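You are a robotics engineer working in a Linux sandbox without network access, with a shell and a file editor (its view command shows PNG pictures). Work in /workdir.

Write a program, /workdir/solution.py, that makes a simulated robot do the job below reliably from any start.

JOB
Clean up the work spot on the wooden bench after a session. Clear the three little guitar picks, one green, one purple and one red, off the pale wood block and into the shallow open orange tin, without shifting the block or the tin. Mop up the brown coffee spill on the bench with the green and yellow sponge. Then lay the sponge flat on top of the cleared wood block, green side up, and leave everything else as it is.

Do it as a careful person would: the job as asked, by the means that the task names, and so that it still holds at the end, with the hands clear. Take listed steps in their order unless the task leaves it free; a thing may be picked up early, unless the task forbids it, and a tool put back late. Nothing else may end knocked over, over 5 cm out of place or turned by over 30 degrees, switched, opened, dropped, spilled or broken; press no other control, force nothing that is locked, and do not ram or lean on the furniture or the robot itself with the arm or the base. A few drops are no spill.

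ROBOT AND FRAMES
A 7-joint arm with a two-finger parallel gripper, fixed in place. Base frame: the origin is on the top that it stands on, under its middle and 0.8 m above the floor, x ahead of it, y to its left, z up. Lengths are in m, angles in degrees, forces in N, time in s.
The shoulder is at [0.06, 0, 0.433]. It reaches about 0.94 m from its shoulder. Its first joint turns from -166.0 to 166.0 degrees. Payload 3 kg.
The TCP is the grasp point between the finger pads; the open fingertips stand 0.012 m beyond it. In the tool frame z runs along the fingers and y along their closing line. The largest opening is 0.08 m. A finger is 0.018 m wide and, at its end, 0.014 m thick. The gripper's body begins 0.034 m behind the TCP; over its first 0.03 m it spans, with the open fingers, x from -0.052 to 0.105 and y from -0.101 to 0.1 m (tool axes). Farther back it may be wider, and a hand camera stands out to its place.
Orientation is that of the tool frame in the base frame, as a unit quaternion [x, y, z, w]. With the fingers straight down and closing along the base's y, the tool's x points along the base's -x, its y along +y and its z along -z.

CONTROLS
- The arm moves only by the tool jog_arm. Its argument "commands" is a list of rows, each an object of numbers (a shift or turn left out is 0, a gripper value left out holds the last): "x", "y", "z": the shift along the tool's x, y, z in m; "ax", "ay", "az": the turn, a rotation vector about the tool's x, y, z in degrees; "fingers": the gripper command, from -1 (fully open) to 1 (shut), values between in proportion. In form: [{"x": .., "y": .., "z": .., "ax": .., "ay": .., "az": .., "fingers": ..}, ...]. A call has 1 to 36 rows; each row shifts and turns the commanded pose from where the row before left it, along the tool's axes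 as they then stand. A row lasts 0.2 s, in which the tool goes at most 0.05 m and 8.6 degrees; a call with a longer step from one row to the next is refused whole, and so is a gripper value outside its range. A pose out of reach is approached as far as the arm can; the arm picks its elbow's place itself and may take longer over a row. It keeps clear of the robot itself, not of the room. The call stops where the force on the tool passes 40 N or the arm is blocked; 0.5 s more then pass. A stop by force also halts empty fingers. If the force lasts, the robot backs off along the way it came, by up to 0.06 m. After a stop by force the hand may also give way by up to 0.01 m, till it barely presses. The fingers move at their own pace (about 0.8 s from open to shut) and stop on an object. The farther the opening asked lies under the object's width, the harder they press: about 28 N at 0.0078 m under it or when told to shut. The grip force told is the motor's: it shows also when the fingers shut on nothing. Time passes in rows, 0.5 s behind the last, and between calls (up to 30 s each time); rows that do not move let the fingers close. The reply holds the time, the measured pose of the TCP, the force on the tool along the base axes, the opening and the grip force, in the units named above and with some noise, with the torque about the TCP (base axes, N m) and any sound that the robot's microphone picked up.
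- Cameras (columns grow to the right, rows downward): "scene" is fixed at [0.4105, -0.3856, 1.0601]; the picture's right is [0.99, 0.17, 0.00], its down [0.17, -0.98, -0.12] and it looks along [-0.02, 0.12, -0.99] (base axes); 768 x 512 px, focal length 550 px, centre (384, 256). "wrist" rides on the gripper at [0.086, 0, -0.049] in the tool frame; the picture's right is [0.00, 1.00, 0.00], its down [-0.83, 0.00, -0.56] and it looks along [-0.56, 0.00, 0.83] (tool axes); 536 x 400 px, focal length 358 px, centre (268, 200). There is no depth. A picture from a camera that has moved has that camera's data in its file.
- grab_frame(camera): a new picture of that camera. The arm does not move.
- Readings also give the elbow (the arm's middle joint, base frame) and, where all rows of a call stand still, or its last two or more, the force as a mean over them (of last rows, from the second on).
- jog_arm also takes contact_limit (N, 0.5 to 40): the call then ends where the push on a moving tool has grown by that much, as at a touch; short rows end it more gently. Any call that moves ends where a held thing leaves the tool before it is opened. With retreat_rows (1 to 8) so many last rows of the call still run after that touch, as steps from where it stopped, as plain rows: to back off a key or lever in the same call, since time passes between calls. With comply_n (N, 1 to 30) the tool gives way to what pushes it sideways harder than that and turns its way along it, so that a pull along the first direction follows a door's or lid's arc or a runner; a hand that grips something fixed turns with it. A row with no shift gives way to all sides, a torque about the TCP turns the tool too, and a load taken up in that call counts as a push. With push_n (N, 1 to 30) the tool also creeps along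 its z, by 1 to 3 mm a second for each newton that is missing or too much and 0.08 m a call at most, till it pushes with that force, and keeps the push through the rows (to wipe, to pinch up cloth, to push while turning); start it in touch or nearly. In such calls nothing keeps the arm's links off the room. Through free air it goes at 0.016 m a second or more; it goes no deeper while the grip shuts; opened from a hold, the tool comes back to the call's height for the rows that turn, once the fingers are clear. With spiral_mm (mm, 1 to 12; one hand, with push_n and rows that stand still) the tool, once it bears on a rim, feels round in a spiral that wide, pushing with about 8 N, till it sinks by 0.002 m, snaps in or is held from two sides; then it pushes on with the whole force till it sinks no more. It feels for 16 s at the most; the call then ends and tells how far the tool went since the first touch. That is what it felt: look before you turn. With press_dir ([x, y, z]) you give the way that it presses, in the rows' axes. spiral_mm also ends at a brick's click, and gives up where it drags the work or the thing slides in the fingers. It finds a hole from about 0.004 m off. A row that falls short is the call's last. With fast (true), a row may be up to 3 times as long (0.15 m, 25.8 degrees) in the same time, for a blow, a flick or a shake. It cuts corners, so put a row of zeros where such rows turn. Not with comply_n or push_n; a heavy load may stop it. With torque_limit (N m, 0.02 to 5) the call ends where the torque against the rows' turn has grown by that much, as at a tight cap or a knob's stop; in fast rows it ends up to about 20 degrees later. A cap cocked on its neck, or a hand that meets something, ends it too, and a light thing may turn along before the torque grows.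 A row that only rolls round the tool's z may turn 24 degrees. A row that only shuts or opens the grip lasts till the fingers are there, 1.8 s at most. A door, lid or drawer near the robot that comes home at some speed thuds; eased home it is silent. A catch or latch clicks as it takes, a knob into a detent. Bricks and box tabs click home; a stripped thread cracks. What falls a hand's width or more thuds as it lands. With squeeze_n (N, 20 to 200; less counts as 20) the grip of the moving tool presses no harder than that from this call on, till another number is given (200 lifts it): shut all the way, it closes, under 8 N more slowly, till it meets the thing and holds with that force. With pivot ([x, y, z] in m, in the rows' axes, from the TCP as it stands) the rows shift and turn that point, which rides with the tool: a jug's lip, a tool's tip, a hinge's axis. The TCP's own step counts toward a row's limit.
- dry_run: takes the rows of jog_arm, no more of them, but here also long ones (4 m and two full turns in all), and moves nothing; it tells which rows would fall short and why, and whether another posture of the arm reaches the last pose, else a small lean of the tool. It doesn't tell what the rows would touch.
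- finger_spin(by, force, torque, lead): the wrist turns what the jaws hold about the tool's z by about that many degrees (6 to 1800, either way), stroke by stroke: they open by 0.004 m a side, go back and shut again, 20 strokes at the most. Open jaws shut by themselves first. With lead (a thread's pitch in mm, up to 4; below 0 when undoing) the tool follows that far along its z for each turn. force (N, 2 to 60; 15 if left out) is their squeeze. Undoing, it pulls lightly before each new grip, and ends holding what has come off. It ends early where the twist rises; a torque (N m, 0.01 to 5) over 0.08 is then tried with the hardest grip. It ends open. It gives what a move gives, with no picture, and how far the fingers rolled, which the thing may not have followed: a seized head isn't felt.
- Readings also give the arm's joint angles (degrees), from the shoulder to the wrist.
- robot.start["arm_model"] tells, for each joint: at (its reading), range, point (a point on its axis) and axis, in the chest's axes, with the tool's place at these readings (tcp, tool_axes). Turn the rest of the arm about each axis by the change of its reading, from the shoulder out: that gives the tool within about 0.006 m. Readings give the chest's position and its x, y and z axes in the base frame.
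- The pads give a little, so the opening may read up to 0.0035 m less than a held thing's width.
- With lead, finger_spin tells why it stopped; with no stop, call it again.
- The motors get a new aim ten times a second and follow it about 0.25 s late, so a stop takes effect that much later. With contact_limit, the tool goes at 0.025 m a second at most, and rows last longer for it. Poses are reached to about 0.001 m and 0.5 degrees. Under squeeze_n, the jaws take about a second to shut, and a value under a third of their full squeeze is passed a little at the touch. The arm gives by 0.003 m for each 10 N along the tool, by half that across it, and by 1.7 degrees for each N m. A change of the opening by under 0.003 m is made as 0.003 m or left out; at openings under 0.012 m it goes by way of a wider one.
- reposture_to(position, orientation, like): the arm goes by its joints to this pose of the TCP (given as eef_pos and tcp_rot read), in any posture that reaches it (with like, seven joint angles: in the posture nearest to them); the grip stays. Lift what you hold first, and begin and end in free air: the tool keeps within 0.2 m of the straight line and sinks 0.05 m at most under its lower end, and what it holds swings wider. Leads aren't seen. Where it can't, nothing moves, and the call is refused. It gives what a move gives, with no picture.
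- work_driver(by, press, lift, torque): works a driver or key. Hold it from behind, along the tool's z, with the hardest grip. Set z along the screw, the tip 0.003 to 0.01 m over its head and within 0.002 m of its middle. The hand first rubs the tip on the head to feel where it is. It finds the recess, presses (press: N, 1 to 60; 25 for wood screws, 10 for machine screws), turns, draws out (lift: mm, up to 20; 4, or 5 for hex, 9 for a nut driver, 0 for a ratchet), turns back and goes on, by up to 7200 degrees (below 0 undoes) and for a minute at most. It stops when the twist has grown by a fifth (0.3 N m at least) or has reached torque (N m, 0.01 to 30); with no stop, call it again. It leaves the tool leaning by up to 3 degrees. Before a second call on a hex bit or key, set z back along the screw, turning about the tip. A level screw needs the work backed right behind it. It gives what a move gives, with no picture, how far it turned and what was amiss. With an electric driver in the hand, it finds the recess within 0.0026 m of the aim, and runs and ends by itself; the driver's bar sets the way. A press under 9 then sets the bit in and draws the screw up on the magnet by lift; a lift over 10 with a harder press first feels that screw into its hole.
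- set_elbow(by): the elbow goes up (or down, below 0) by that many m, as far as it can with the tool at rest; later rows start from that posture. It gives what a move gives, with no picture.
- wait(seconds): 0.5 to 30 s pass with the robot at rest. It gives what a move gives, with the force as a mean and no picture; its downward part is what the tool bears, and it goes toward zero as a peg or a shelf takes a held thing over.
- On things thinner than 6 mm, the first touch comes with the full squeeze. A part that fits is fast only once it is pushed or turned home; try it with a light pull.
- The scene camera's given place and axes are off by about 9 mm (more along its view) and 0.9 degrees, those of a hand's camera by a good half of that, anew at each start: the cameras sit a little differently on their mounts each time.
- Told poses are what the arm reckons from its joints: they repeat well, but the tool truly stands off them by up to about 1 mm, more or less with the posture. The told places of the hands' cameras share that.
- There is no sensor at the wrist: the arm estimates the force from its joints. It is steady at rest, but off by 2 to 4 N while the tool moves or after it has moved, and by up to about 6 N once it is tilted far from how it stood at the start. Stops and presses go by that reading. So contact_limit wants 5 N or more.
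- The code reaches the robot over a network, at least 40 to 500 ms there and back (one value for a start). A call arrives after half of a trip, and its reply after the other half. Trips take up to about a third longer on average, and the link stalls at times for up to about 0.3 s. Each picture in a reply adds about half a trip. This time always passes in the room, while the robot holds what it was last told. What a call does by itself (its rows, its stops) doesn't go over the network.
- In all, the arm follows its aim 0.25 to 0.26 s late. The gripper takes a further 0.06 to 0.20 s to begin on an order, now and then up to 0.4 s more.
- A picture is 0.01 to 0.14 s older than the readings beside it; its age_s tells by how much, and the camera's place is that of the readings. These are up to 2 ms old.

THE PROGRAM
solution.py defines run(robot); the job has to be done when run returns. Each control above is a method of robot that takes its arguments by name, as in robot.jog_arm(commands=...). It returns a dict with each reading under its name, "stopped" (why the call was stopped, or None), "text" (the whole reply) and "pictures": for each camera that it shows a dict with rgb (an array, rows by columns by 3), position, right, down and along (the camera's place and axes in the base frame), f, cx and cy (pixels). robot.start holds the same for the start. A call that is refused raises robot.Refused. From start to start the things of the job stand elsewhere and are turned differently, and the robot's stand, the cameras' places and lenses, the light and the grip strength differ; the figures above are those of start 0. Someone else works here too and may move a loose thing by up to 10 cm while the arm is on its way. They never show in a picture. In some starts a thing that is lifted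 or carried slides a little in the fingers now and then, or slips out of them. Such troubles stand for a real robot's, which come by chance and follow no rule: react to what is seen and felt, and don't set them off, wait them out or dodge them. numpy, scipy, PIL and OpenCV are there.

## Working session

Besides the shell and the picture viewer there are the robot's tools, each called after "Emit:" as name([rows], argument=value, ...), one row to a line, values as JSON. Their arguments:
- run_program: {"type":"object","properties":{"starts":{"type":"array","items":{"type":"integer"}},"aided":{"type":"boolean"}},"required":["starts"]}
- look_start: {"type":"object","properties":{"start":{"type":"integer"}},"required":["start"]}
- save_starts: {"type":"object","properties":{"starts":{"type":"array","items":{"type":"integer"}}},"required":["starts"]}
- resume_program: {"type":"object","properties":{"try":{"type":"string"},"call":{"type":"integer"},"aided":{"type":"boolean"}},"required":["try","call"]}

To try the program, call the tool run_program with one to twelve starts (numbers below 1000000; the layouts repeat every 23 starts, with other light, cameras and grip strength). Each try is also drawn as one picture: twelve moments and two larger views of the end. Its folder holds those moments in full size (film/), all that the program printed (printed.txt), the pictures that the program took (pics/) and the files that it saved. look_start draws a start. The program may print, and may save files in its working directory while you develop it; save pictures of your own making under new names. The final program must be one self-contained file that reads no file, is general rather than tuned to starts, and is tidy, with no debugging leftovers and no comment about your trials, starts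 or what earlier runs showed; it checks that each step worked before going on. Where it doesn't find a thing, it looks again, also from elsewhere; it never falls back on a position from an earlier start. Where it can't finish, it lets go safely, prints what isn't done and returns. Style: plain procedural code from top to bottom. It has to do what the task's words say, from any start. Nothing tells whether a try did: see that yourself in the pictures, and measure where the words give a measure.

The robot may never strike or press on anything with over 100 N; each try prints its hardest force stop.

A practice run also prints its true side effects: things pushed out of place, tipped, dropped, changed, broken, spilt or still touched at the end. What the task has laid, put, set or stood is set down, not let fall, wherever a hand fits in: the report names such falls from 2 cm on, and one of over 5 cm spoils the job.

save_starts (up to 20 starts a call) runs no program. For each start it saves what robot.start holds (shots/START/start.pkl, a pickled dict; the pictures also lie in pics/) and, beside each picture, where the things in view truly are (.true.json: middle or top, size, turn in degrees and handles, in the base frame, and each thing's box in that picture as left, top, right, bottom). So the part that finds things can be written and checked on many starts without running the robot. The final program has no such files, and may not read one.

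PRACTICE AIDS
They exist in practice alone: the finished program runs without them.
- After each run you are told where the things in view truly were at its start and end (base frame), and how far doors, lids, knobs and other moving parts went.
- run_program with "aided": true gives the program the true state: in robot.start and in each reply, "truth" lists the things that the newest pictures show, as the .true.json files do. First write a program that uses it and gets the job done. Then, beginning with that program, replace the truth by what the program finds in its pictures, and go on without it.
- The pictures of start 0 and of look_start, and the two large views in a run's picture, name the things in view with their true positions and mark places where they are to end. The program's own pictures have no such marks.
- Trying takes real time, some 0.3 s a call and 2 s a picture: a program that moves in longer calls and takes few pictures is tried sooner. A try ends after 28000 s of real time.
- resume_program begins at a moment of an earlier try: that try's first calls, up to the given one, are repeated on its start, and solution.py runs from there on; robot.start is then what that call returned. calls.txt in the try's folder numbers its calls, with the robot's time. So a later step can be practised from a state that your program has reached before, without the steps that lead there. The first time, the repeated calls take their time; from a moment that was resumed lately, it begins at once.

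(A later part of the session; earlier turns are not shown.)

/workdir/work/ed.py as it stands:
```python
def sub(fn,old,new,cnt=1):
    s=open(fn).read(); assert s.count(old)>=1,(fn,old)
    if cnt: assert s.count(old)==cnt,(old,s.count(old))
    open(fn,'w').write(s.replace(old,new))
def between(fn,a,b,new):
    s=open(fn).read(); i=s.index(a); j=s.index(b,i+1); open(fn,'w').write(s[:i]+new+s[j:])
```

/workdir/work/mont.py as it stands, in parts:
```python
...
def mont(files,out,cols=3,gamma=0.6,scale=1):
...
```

```bash
cd /workdir; sed -e 's/ PIC \(wrist\|scene\).*/ PIC \1/' runs/011_start8/log.txt | cut -c1-230 | tail -n +26
```

```text
  = survey  -> None (7.3s)
>> clear_picks
#12 jog_ 4  t30.1 [0.5558, 0.1611, 0.1302] y-63 p0 F [-0.8, 2.7, 0.3] op 0.0799 g 0.0 q [-9, 32, 23, 130, -32, 23, -77]   
#13 PIC wrist
  = see_tin  -> {xy:[0.5444,0.1823],yaw:89.45,z:0,cut:False,misfit:1.146} (0.0s)
  = see_tin_contents  -> [1,arr(87, 2)] (0.0s)
#14 jog_ 4  t32.2 [0.5806, 0.0626, 0.1649] y-71 p-0 F [-0.2, 0.4, -1.4] op 0.0799 g 0.0 q [-21, 27, 25, 131, -25, 27, -84]   
#15 PIC wrist
  = loose_picks  -> [{yaw:-0.01895,z:0.045,misfit:0.1799,colour:purple,xy:[0.5769,0.0815]},{yaw:144.2,z:0.045,misfit:0.1921,colour:red,xy:[0.6355,0.0916]},{yaw:-0.7349,z:0.045,misfit:0.2197,colour:green,xy:[0.527,0.0815]}] (0.2s)
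>> take_pick
  = pinch purple [[0.5779,0.0836,0.0573,292.981,0.0],0.02439,0.1904] skew 23
  = pinch red [[0.6334,0.0904,0.0573,257.1559,0.0],0.02439,0.3596] skew 23
  = pinch green [[0.528,0.0837,0.0573,292.2651,0.0],0.02439,0.2219] skew 23
  = pinch purple [[0.5779,0.0836,0.0573,292.981,0.0],0.02439,0.1904] skew 23
#16 jog_ 3  t34.7 [0.5781, 0.0838, 0.1073] y-67 p-0 F [-0.6, 0.2, -1.1] op 0.0799 g 0.1 q [-15, 35, 20, 128, -32, 22, -81]   
#17 PIC wrist
  = loose_picks  -> [{yaw:-0.01188,z:0.045,misfit:0.1326,colour:purple,xy:[0.5767,0.0816]},{yaw:144.1,z:0.045,misfit:0.1464,colour:red,xy:[0.6353,0.0918]},{yaw:-0.3217,z:0.045,misfit:0.1897,colour:green,xy:[0.5266,0.0818]}] (0.4s)
  = pinch purple [[0.5777,0.0838,0.0573,292.9881,0.0],0.02439,0.1335] skew 23
#18 jog_ 1  t37.0 [0.5779, 0.0835, 0.1073] y-67 p-0 F [-0.8, 0.5, -1.0] op 0.0311 g 0.0 q [-15, 35, 20, 128, -32, 22, -81]   ['mean force: [-0.87, 0.35, -0.94]']
#19 jog_ 3  t38.3 [0.5786, 0.0837, 0.0645] y-67 p0 F [0.1, -1.7, -0.4] op 0.0311 g 0.0 q [-11, 42, 15, 125, -36, 18, -78]   
#20 jog_ 13  cont t41.2 [0.5773, 0.084, 0.0574] y-67 p0 F [-0.1, -0.7, 1.4] op 0.0311 g 0.0 q [-10, 43, 15, 124, -36, 17, -78] stopped in row 11: the force on the tool changed by as much as was ask  
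#21 jog_ 1  t42.8 [0.5774, 0.084, 0.0574] y-67 p0 F [-0.2, -0.5, 0.8] op 0.0237 g 14.1 q [-10, 43, 15, 124, -36, 17, -78]   ['mean force: [-0.23, -0.52, 0.91]']
#22 jog_ 2  t44.0 [0.5772, 0.0839, 0.0869] y-67 p-0 F [-1.7, 0.3, 1.7] op 0.0237 g 13.7 q [-13, 38, 18, 126, -34, 20, -79]   
  = take_pick  -> True (1.0s)
>> put_pick
#23 jog_ 4  t45.6 [0.5584, 0.1608, 0.1301] y-56 p0 F [-1.5, 1.2, -1.7] op 0.0237 g 13.9 q [-10, 33, 24, 129, -34, 24, -82]   
#24 PIC wrist
  = see_tin  -> {xy:[0.5438,0.1824],yaw:89.34,z:0,cut:False,misfit:1.221} (0.0s)
  = see_tin_contents  -> [1,arr(100, 2)] (0.0s)
  = plan_release  -> [0.5436,0.1614,0.0183,269.337,0.0] (0.3s)
#25 jog_ 7  t48.7 [0.5441, 0.1613, 0.078] y270 p0 F [-1.4, -0.7, 0.4] op 0.0237 g 14.4 q [1, 38, 13, 129, -30, 17, -50]   
#26 jog_ 1  t49.7 [0.5432, 0.161, 0.0434] y269 p0 F [-2.0, 0.2, -1.8] op 0.0237 g 14.2 q [4, 43, 10, 126, -32, 13, -47]   
#27 jog_ 6  cont t51.7 [0.5438, 0.1619, 0.0182] y269 p0 F [-2.4, 1.2, -0.7] op 0.0237 g 13.8 q [5, 47, 8, 124, -32, 12, -46]   
#28 jog_ 1  t52.8 [0.5439, 0.1619, 0.0184] y269 p0 F [-2.5, 1.1, -0.7] op 0.0326 g 0.1 q [5, 47, 8, 124, -32, 11, -46]   ['mean force: [-2.32, 1.11, -0.77]']
#29 jog_ 1  t53.8 [0.543, 0.1616, 0.0436] y269 p0 F [-0.3, 1.1, -0.2] op 0.0326 g 0.1 q [4, 43, 9, 126, -32, 13, -47]   
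#30 jog_ 2  t55.0 [0.5438, 0.1613, 0.0784] y269 p0 F [0.3, 0.3, -0.6] op 0.0326 g 0.0 q [1, 38, 13, 129, -30, 16, -49]   
#31 jog_ 1  t56.3 [0.5438, 0.1614, 0.0783] y269 p0 F [0.1, 0.6, -0.6] op 0.0795 g 0.2 q [1, 38, 13, 129, -30, 16, -49]   ['mean force: [0.1, 0.53, -0.87]']
#32 jog_ 3  t57.8 [0.5438, 0.1567, 0.1306] y-89 p0 F [0.2, 1.3, -1.5] op 0.0795 g 0.0 q [-4, 30, 19, 133, -27, 21, -54]   
#33 PIC wrist
  = see_tin  -> {xy:[0.5445,0.1825],yaw:89.48,z:0,cut:False,misfit:0.7469} (0.0s)
  = see_tin_contents  -> [2,arr(223, 2)] (0.0s)
  = put_pick  -> None (0.9s)
#34 jog_ 4  t60.0 [0.5722, 0.0613, 0.1642] y263 p-0 F [0.2, 0.9, -1.3] op 0.0795 g 0.0 q [-16, 25, 20, 133, -20, 25, -62]   
#35 PIC wrist
  = loose_picks  -> [{yaw:144.5,z:0.045,misfit:0.1639,colour:red,xy:[0.6353,0.0915]},{yaw:359.7,z:0.045,misfit:0.1831,colour:green,xy:[0.5268,0.0813]}] (0.5s)
>> take_pick
  = pinch red [[0.6332,0.0903,0.0573,257.5044,0.0],0.02439,0.2009] skew 23
  = pinch green [[0.5258,0.0835,0.0573,606.6843,0.0],0.02439,0.2803] skew 23
  = pinch red [[0.6332,0.0903,0.0573,257.5044,0.0],0.02439,0.2009] skew 23
#36 jog_ 4  t62.8 [0.6338, 0.0907, 0.1071] y257 p0 F [-0.6, 1.1, -1.5] op 0.0795 g 0.0 q [-7, 40, 15, 117, -22, 26, -53]   
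#37 PIC wrist
  = loose_picks  -> [{yaw:144.2,z:0.045,misfit:0.1442,colour:red,xy:[0.635,0.0918]}] (0.3s)
  = pinch red [[0.6329,0.0906,0.0573,257.1948,0.0],0.02439,0.1447] skew 23
#38 jog_ 1  t65.1 [0.6334, 0.0904, 0.107] y257 p0 F [-0.2, 0.9, -1.8] op 0.0311 g 0.1 q [-8, 40, 15, 117, -22, 26, -53]   ['mean force: [-0.31, 0.86, -1.76]']
#39 jog_ 3  t66.4 [0.6332, 0.091, 0.0645] y257 p0 F [-0.6, 1.5, -0.2] op 0.0311 g 0.1 q [-6, 46, 12, 114, -24, 23, -52]   
#40 jog_ 13  cont t69.4 [0.6329, 0.0908, 0.0571] y258 p-0 F [-1.7, 0.1, -0.3] op 0.0311 g 0.2 q [-6, 47, 12, 114, -24, 22, -52] stopped in row 11: the force on the tool changed by as much as was ask  
#41 jog_ 1  t70.6 [0.6321, 0.0908, 0.0576] y258 p-0 F [-0.7, -0.3, -0.7] op 0.0237 g 14.6 q [-6, 47, 12, 114, -24, 22, -52]   ['mean force: [-1.28, -0.17, 0.08]']
#42 jog_ 2  t71.8 [0.6329, 0.0904, 0.0871] y258 p-0 F [-1.8, 0.6, -1.6] op 0.0237 g 15.0 q [-7, 42, 14, 116, -23, 24, -53]   
  = take_pick  -> True (0.8s)
>> put_pick
#43 jog_ 5  t73.6 [0.5436, 0.1572, 0.1305] y269 p-0 F [0.2, 0.6, -0.8] op 0.0237 g 14.3 q [-4, 30, 19, 132, -26, 21, -53]   
#44 PIC wrist
  = see_tin  -> {xy:[0.5446,0.1824],yaw:89.45,z:0,cut:False,misfit:0.6517} (0.1s)
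  = see_tin_contents  -> [2,arr(232, 2)] (0.0s)
  = plan_release  -> [0.5448,0.1964,0.0183,269.453,0.0] (0.3s)
#45 jog_ 3  t75.9 [0.5452, 0.1966, 0.0781] y270 p0 F [-0.9, 0.4, -0.3] op 0.0237 g 14.1 q [4, 39, 14, 126, -30, 18, -46]   
#46 jog_ 1  t76.9 [0.5455, 0.1957, 0.0433] y270 p0 F [-0.3, -0.3, -1.8] op 0.0237 g 14.3 q [6, 44, 12, 124, -32, 15, -45]   
#47 jog_ 6  cont t78.8 [0.5441, 0.1966, 0.0181] y270 p0 F [0.3, 0.8, -0.2] op 0.0237 g 14.6 q [8, 48, 9, 122, -33, 13, -43]   
#48 jog_ 1  t80.0 [0.544, 0.1966, 0.0182] y270 p0 F [0.3, 0.7, -0.1] op 0.0326 g 0.0 q [8, 48, 9, 122, -33, 13, -43]   ['mean force: [0.32, 0.86, -0.13]']
#49 jog_ 1  t81.0 [0.5436, 0.1967, 0.0424] y270 p0 F [-0.3, 1.3, -0.9] op 0.0326 g 0.1 q [7, 44, 11, 124, -32, 15, -44]   
#50 jog_ 2  t82.2 [0.5441, 0.1967, 0.0779] y270 p0 F [-1.9, 0.6, -1.2] op 0.0326 g 0.0 q [4, 39, 14, 127, -30, 18, -45]   
#51 jog_ 1  t83.8 [0.5441, 0.1962, 0.0778] y270 p0 F [-1.4, 0.1, -1.0] op 0.0799 g 0.0 q [4, 39, 14, 126, -30, 18, -46]   ['mean force: [-1.66, 0.26, -0.96]']
#52 jog_ 4  t85.4 [0.5433, 0.1565, 0.13] y268 p-0 F [-1.6, 0.2, -0.5] op 0.0799 g 0.1 q [-4, 30, 18, 133, -26, 21, -51]   
#53 PIC wrist
  = see_tin  -> {xy:[0.5445,0.1824],yaw:89.47,z:0,cut:False,misfit:0.6127} (0.0s)
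  = see_tin_contents  -> [3,arr(382, 2)] (0.0s)
  = put_pick  -> None (0.9s)
#54 jog_ 4  t87.7 [0.5705, 0.062, 0.1649] y259 p-0 F [-2.1, 0.3, -0.1] op 0.0799 g 0.2 q [-15, 24, 20, 133, -19, 24, -58]   
#55 PIC wrist
  = loose_picks  -> [{yaw:-0.5742,z:0.045,misfit:0.186,colour:green,xy:[0.5266,0.0811]}] (0.6s)
>> take_pick
  = pinch green [[0.5256,0.0833,0.0573,246.4258,0.0],0.02439,0.2648] skew 23
  = pinch green [[0.5256,0.0833,0.0573,246.4258,0.0],0.02439,0.2648] skew 23
#56 jog_ 4  t90.5 [0.5257, 0.0837, 0.1073] y246 p0 F [-0.9, 0.5, -0.5] op 0.0799 g 0.0 q [-5, 29, 11, 138, -24, 14, -39]   
#57 PIC wrist
  = loose_picks  -> [{yaw:-0.4616,z:0.045,misfit:0.1359,colour:green,xy:[0.5267,0.0811]}] (0.4s)
  = pinch green [[0.5257,0.0833,0.0573,246.5384,0.0],0.02439,0.1372] skew 23
#58 jog_ 1  t93.0 [0.5255, 0.0834, 0.1073] y246 p0 F [-0.9, 0.4, -0.8] op 0.0311 g 0.0 q [-5, 29, 11, 138, -24, 14, -39]   ['mean force: [-0.8, 0.35, -0.96]']
#59 jog_ 3  t94.4 [0.5261, 0.0834, 0.0643] y247 p0 F [-0.9, -0.6, -1.0] op 0.0311 g 0.0 q [-2, 37, 7, 135, -26, 10, -37]   
#60 jog_ 13  cont t97.3 [0.5254, 0.0828, 0.0573] y246 p0 F [-1.3, -0.4, -0.2] op 0.0311 g 0.2 q [-1, 38, 6, 135, -26, 9, -36] stopped in row 11: the force on the tool changed by as much as was ask  
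#61 jog_ 1  t98.5 [0.5255, 0.0828, 0.0575] y246 p0 F [-0.7, -0.5, -0.5] op 0.0237 g 14.4 q [-1, 38, 6, 135, -26, 9, -36]   ['mean force: [-0.7, -0.47, -0.31]']
#62 jog_ 2  t99.6 [0.5252, 0.0827, 0.0875] y246 p0 F [-0.3, 0.8, -0.1] op 0.0237 g 14.1 q [-3, 33, 9, 137, -25, 12, -37]   
  = take_pick  -> True (0.8s)
>> put_pick
#63 jog_ 4  t101.3 [0.5387, 0.1579, 0.1293] y257 p-0 F [-0.6, -0.3, -0.5] op 0.0237 g 14.0 q [-2, 29, 17, 134, -24, 20, -41]   
#64 PIC wrist
  = see_tin  -> {xy:[0.5443,0.1814],yaw:89.78,z:0,cut:False,misfit:0.7071} (0.0s)
  = see_tin_contents  -> [3,arr(393, 2)] (0.0s)
  = plan_release  -> [0.5443,0.1814,0.0183,269.78,0.0] (0.3s)
#65 jog_ 4  t103.8 [0.5442, 0.1808, 0.0786] y269 p0 F [-1.5, -1.2, 1.1] op 0.0237 g 14.3 q [2, 38, 14, 128, -31, 17, -46]   
#66 jog_ 1  t104.8 [0.5451, 0.1816, 0.0434] y270 p0 F [0.1, 0.1, -2.2] op 0.0237 g 13.9 q [5, 44, 11, 125, -33, 14, -45]   
#67 jog_ 6  cont t106.7 [0.5437, 0.1818, 0.0185] y-90 p0 F [-1.9, -0.7, -1.5] op 0.0237 g 14.3 q [6, 48, 9, 122, -34, 12, -44]   
#68 jog_ 1  t107.9 [0.5436, 0.1817, 0.0185] y270 p0 F [-1.6, -0.6, -1.5] op 0.0326 g 0.0 q [6, 48, 9, 122, -34, 12, -44]   ['mean force: [-1.78, -0.71, -1.62]']
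#69 jog_ 1  t109.0 [0.5437, 0.1812, 0.0436] y270 p-0 F [-1.5, -0.9, -1.5] op 0.0326 g 0.1 q [4, 44, 12, 125, -33, 14, -45]   
#70 jog_ 2  t110.1 [0.5436, 0.1806, 0.0787] y270 p-0 F [0.0, -0.7, -0.6] op 0.0326 g 0.1 q [2, 38, 14, 128, -31, 17, -47]   
#71 jog_ 1  t111.5 [0.5436, 0.1808, 0.0785] y270 p-0 F [0.3, -0.6, -0.3] op 0.0799 g 0.0 q [2, 38, 14, 128, -31, 17, -47]   ['mean force: [0.21, -0.72, -0.52]']
#72 jog_ 3  t113.0 [0.5438, 0.156, 0.1299] y270 p-0 F [-1.3, -0.9, -0.5] op 0.0799 g 0.1 q [-6, 30, 20, 132, -27, 21, -53]   
#73 PIC wrist
  = see_tin  -> {xy:[0.5448,0.1824],yaw:89.53,z:0,cut:False,misfit:0.721} (0.0s)
  = see_tin_contents  -> [4,arr(432, 2)] (0.0s)
  = put_pick  -> None (0.9s)
#74 jog_ 4  t115.1 [0.5715, 0.0625, 0.1651] y261 p0 F [-0.5, 1.8, 0.8] op 0.0799 g 0.0 q [-16, 25, 21, 133, -21, 25, -60]   
#75 PIC wrist
  = loose_picks  -> [] (0.5s)
  = clear_picks  -> None (8.0s)
>> mop_spill
#76 jog_ 10  t119.1 [0.3526, -0.1264, 0.129] y-79 p-0 F [-1.1, -0.2, 0.8] op 0.0799 g 0.0 q [-35, 14, 2, 165, -38, 0, -96]   
#77 PIC wrist
  = see_spill  -> {xy:[0.3506,-0.0993],yaw:51.9,length:0.08704,cut:False,z:0} (0.1s)
  = plan_wipe [arr(380, 2),0] -> [arr(13, 5),0.1967] (1.0s)
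  = plan_wipe [arr(380, 2),15] -> [arr(13, 5),0.5817] (0.9s)
  = plan_wipe [arr(380, 2),25] -> [arr(13, 5),0.6567] (0.3s)
  = plan_wipe [arr(380, 2),-12] -> [arr(13, 5),0.3235] (1.0s)
>> take_sponge
#78 jog_ 1  t123.9 [0.3524, -0.1264, 0.1289] y-80 p-0 F [-1.0, 0.2, 0.7] op 0.0799 g 0.1 q [-35, 14, 2, 165, -38, 0, -96]   ['mean force: [-1.16, 0.07, 0.84]']
#79 jog_ 7  t126.2 [0.5548, -0.1057, 0.1301] y-70 p0 F [-1.2, 0.1, 0.5] op 0.0799 g 0.0 q [-35, 30, 19, 133, -28, 21, -102]   
#80 PIC wrist
  = see_sponge  -> {xy:[0.5418,-0.0848],yaw:83.13,z:0,cut:False,misfit:0.7538} (0.0s)
  = grasp {0:0.1967,15:1.832,25:2.74,-12:1.324} [[0.5418,-0.0848,0.024,263.1258,0.0],0.3432]
#81 jog_ 5  t128.6 [0.5412, -0.085, 0.0944] y263 p0 F [0.4, -0.2, 0.1] op 0.0799 g 0.0 q [-25, 33, 11, 135, -24, 14, -75]   
#82 PIC wrist
  = see_sponge  -> {xy:[0.5411,-0.085],yaw:83.39,z:0,cut:False,misfit:0.8602} (0.0s)
#83 jog_ 1  t130.1 [0.5416, -0.0851, 0.0591] y263 p0 F [-1.9, 0.0, 0.4] op 0.0799 g 0.0 q [-22, 39, 8, 132, -26, 11, -73]   
#84 jog_ 8  cont t132.5 [0.5417, -0.0844, 0.0231] y264 p-0 F [-0.3, 0.1, -1.5] op 0.0799 g 0.1 q [-20, 44, 6, 128, -27, 8, -73]   
#85 jog_ 1  t133.8 [0.5416, -0.0845, 0.0233] y264 p-0 F [-0.7, -0.2, -0.4] op 0.0418 g 7.3 q [-20, 44, 6, 129, -27, 8, -73]   ['mean force: [-0.59, 0.16, -0.86]']
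#86 jog_ 2  t135.0 [0.5413, -0.0847, 0.0579] y264 p-0 F [-1.0, 0.8, -0.9] op 0.0418 g 6.6 q [-23, 39, 8, 132, -27, 10, -74]   
  = take_sponge  -> None (0.5s)
  = plan_wipe [arr(380, 2),0] -> [arr(13, 5),0.2723] (0.9s)
>> wipe
#87 jog_ 11  t139.2 [0.3557, -0.1022, 0.0551] y-75 p-0 F [-1.2, -0.4, -0.5] op 0.0418 g 6.6 q [-8, 35, -20, 158, -46, -15, -84]   
#88 jog_ 11  cont t142.3 [0.3573, -0.1025, 0.0219] y-75 p0 F [-0.7, 1.0, 0.6] op 0.0418 g 7.2 q [-6, 43, -19, 155, -38, -21, -89] stopped in row 11: the force on the tool changed by as much as was ask  
#89 jog_ 36  push pres t150.3 [0.3421, -0.1187, 0.0158] y-75 p-0 F [-7.0, 1.5, 6.2] op 0.0418 g 7.4 q [-7, 45, -22, 154, -42, -22, -88]   
#90 jog_ 3  push pres t151.6 [0.3565, -0.1043, 0.0161] y-75 p0 F [-1.6, -3.7, 5.2] op 0.0418 g 7.2 q [-5, 44, -20, 154, -41, -21, -86]   
#91 jog_ 36  push pres t159.6 [0.3431, -0.1173, 0.0147] y-75 p-0 F [-4.6, 0.8, 5.1] op 0.0411 g 7.5 q [-5, 46, -23, 154, -45, -24, -85]   
#92 jog_ 3  push pres t161.0 [0.3557, -0.1023, 0.0145] y-75 p0 F [-1.2, -2.0, 4.0] op 0.0411 g 6.9 q [-3, 46, -22, 153, -44, -23, -83]   
#93 jog_ 36  push pres t169.0 [0.3438, -0.1181, 0.0141] y-75 p-0 F [-5.0, 1.4, 5.4] op 0.0411 g 7.2 q [-5, 47, -24, 153, -48, -24, -81]   
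#94 jog_ 3  push pres t170.3 [0.3569, -0.1033, 0.014] y-75 p-0 F [-2.8, -3.4, 4.8] op 0.0411 g 7.3 q [-3, 46, -23, 152, -47, -22, -80]   
#95 jog_ 3  t171.7 [0.3559, -0.1012, 0.0533] y-75 p0 F [-1.9, 0.0, -0.4] op 0.0411 g 7.3 q [-5, 36, -23, 157, -51, -18, -79]   
  = wipe  -> None (0.2s)
#96 jog_ 6  t174.2 [0.3683, -0.0504, 0.1706] y266 p-0 F [-0.9, 1.9, -0.2] op 0.0411 g 7.8 q [-48, 2, 36, 171, -8, 8, -90]   
#97 PIC wrist
  = see_stain  -> [] (0.0s)
#98 jog_ 2  t176.0 [0.3546, -0.1042, 0.1699] y256 p-0 F [-1.0, 0.7, -0.7] op 0.0411 g 7.2 q [-52, 2, 30, 171, -7, 8, -91]   
#99 PIC wrist
  = see_stain  -> [] (0.0s)
  = mop_spill  -> None (5.6s)
>> lay_sponge
#100 jog_ 15  t180.4 [0.4809, 0.1234, 0.1852] y3 p-0 F [-2.8, 1.1, -0.9] op 0.0411 g 7.4 q [-37, 18, 47, 147, -34, 24, -143]   
#101 PIC wrist
#102 jog_ 4  t182.5 [0.5971, 0.0434, 0.1847] y-8 p-0 F [-0.5, -0.1, -0.2] op 0.0411 g 7.3 q [-36, 30, 38, 127, -34, 33, -144]   
#103 PIC wrist
  = fit_box  -> {xy:[0.5803,0.0805],yaw:-2,score:4.773} (0.2s)
  = fit_box  -> {xy:[0.5803,0.0805],yaw:-2,score:4.773} (0.3s)
  = block_is_still_there  -> True (0.9s)
>> set_sponge_down
#104 jog_ 5  t185.3 [0.5747, 0.0829, 0.0994] y-3 p0 F [-1.2, 0.1, -0.4] op 0.0411 g 6.7 q [-25, 40, 28, 126, -47, 24, -135]   
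#105 jog_ 11  cont t188.6 [0.5741, 0.0803, 0.0626] y-3 p-0 F [-1.5, -0.4, 1.7] op 0.0411 g 7.5 q [-22, 45, 25, 124, -50, 22, -133] stopped in row 11: the force on the tool changed by as much as was ask  
#106 jog_ 1  t190.0 [0.574, 0.0803, 0.0622] y-3 p-0 F [-1.1, 0.8, -0.2] op 0.0799 g 0.0 q [-22, 45, 24, 124, -50, 22, -133]   ['mean force: [-1.14, 0.21, 0.56]']
#107 jog_ 2  t191.2 [0.5733, 0.0802, 0.1024] y-3 p-0 F [-2.0, 0.4, -1.5] op 0.0799 g 0.1 q [-25, 39, 29, 127, -46, 26, -136]   
  = set_sponge_down  -> True (0.1s)
#108 jog_ 3  t192.6 [0.6007, 0.0811, 0.1747] y-3 p-0 F [0.1, -0.2, -0.5] op 0.0799 g 0.0 q [-32, 32, 38, 125, -36, 34, -143]   
#109 PIC wrist
  = see_sponge  -> {xy:[0.576,0.0804],yaw:176.6,z:0.045,cut:False,misfit:0.6929} (0.1s)
  = lay_sponge  -> None (1.2s)
>> last_check
#110 jog_ 7  t195.4 [0.5643, 0.1653, 0.1303] y-39 p-0 F [-0.4, -0.6, -0.2] op 0.0799 g 0.0 q [-13, 34, 28, 127, -36, 26, -98]   
#111 PIC wrist
  = see_tin  -> {xy:[0.5442,0.1822],yaw:89.3,z:0,cut:False,misfit:1.108} (0.0s)
  = see_tin_contents  -> [4,arr(467, 2)] (0.0s)
  = last_check  -> None (0.2s)
>> let_go
#112 jog_ 1  t196.8 [0.5643, 0.1654, 0.1307] y-39 p-0 F [-0.5, -0.6, -0.5] op 0.0799 g 0.0 q [-13, 34, 28, 127, -36, 26, -98]   
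#113 jog_ 3  t198.2 [0.5643, 0.166, 0.1995] y-39 p0 F [-1.6, 0.3, 1.0] op 0.0799 g 0.1 q [-19, 25, 36, 130, -28, 32, -103]   
  = let_go  -> None (0.0s)
```

View /workdir/runs/011_start8/film.png

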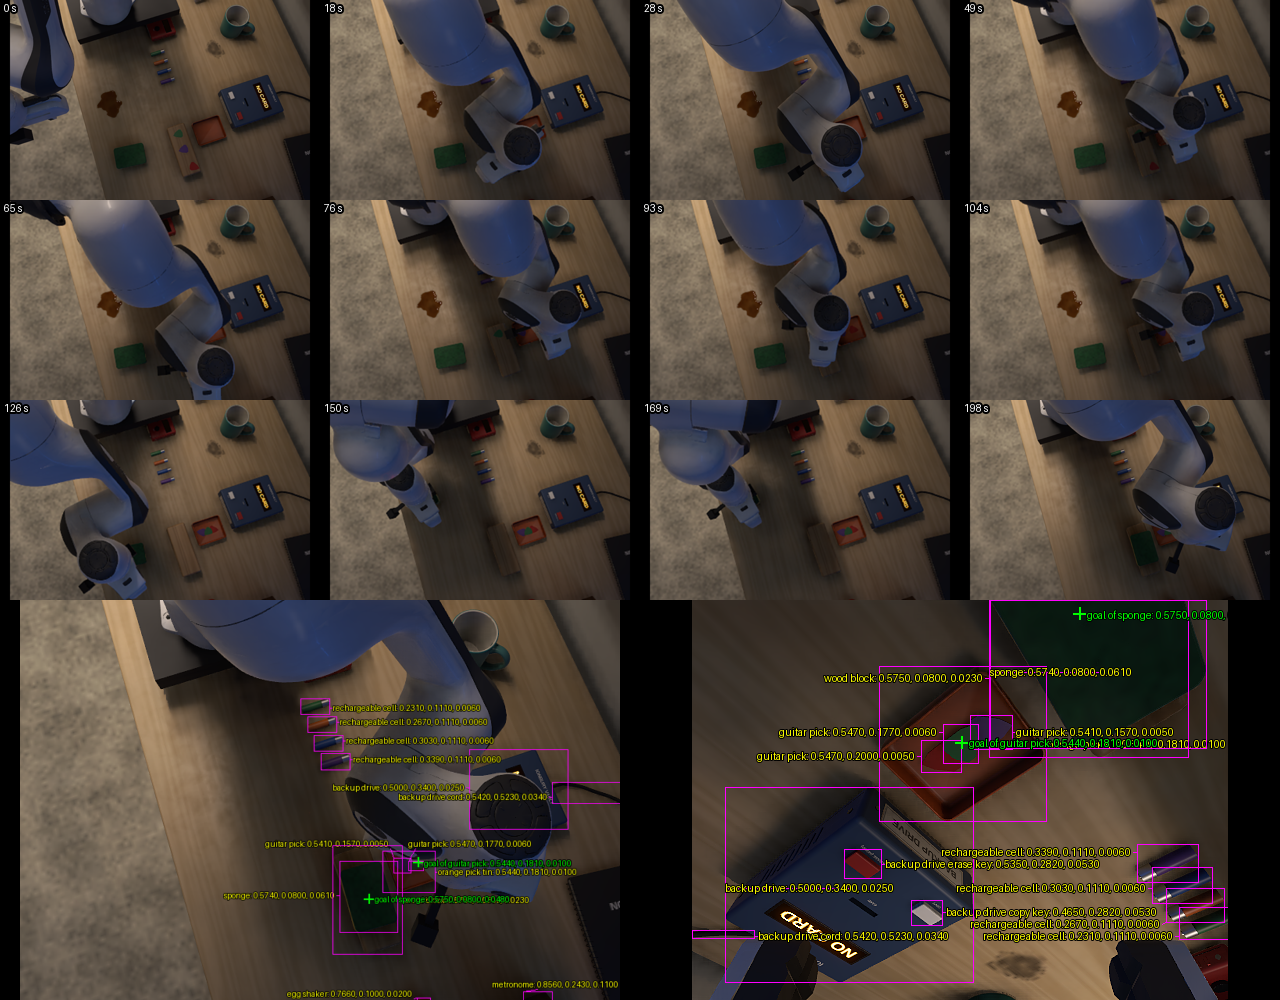

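```bash
cd /workdir
cat > work/pics.py <<'EOF'
import glob,re,sys
def piclist(d):
    """[(call number, camera, file stem, following log lines)]"""
    fs=sorted(f[:-4] for f in glob.glob(d+'/pics/*.png') if not f.split('/')[-1].startswith('000_'))
    L=open(d+'/log.txt').read().split('\n'); out=[]
    for i,l in enumerate(L):
        m=re.match(r'#(\d+) PIC (\w+)',l)
        if m:
            nxt=[]
            for x in L[i+1:]:
                if x.startswith('#'): break
                nxt.append(x)
            out.append([int(m.group(1)),m.group(2),None,'\n'.join(nxt),l])
    assert len(out)==len(fs),(len(out),len(fs))
    for o,f in zip(out,fs): o[2]=f
    return out
if __name__=='__main__':
    from mont import mont
    d=glob.glob('/workdir/runs/'+sys.argv[1]+'*')[0]; P=piclist(d); sel=sys.argv[4:]
    fs=[p[2]+'.png' for p in P if str(p[0]) in sel or any(not s.isdigit() and s in p[3] for s in sel)]
    print([(p[0],p[2].split('/')[-1][:3]) for p in P if p[2]+'.png' in fs])
    mont(fs,'/workdir/work/o.png',int(sys.argv[2]),scale=float(sys.argv[3]))
EOF
cd work; python3 pics.py 011_start8 4 0.85 see_tin_contents see_stain 77 101 103 109
```

```text
[(13, '017'), (24, '030'), (33, '041'), (44, '055'), (53, '066'), (64, '080'), (73, '091'), (77, '096'), (97, '122'), (99, '124'), (101, '127'), (103, '129'), (109, '136'), (111, '138')]
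```

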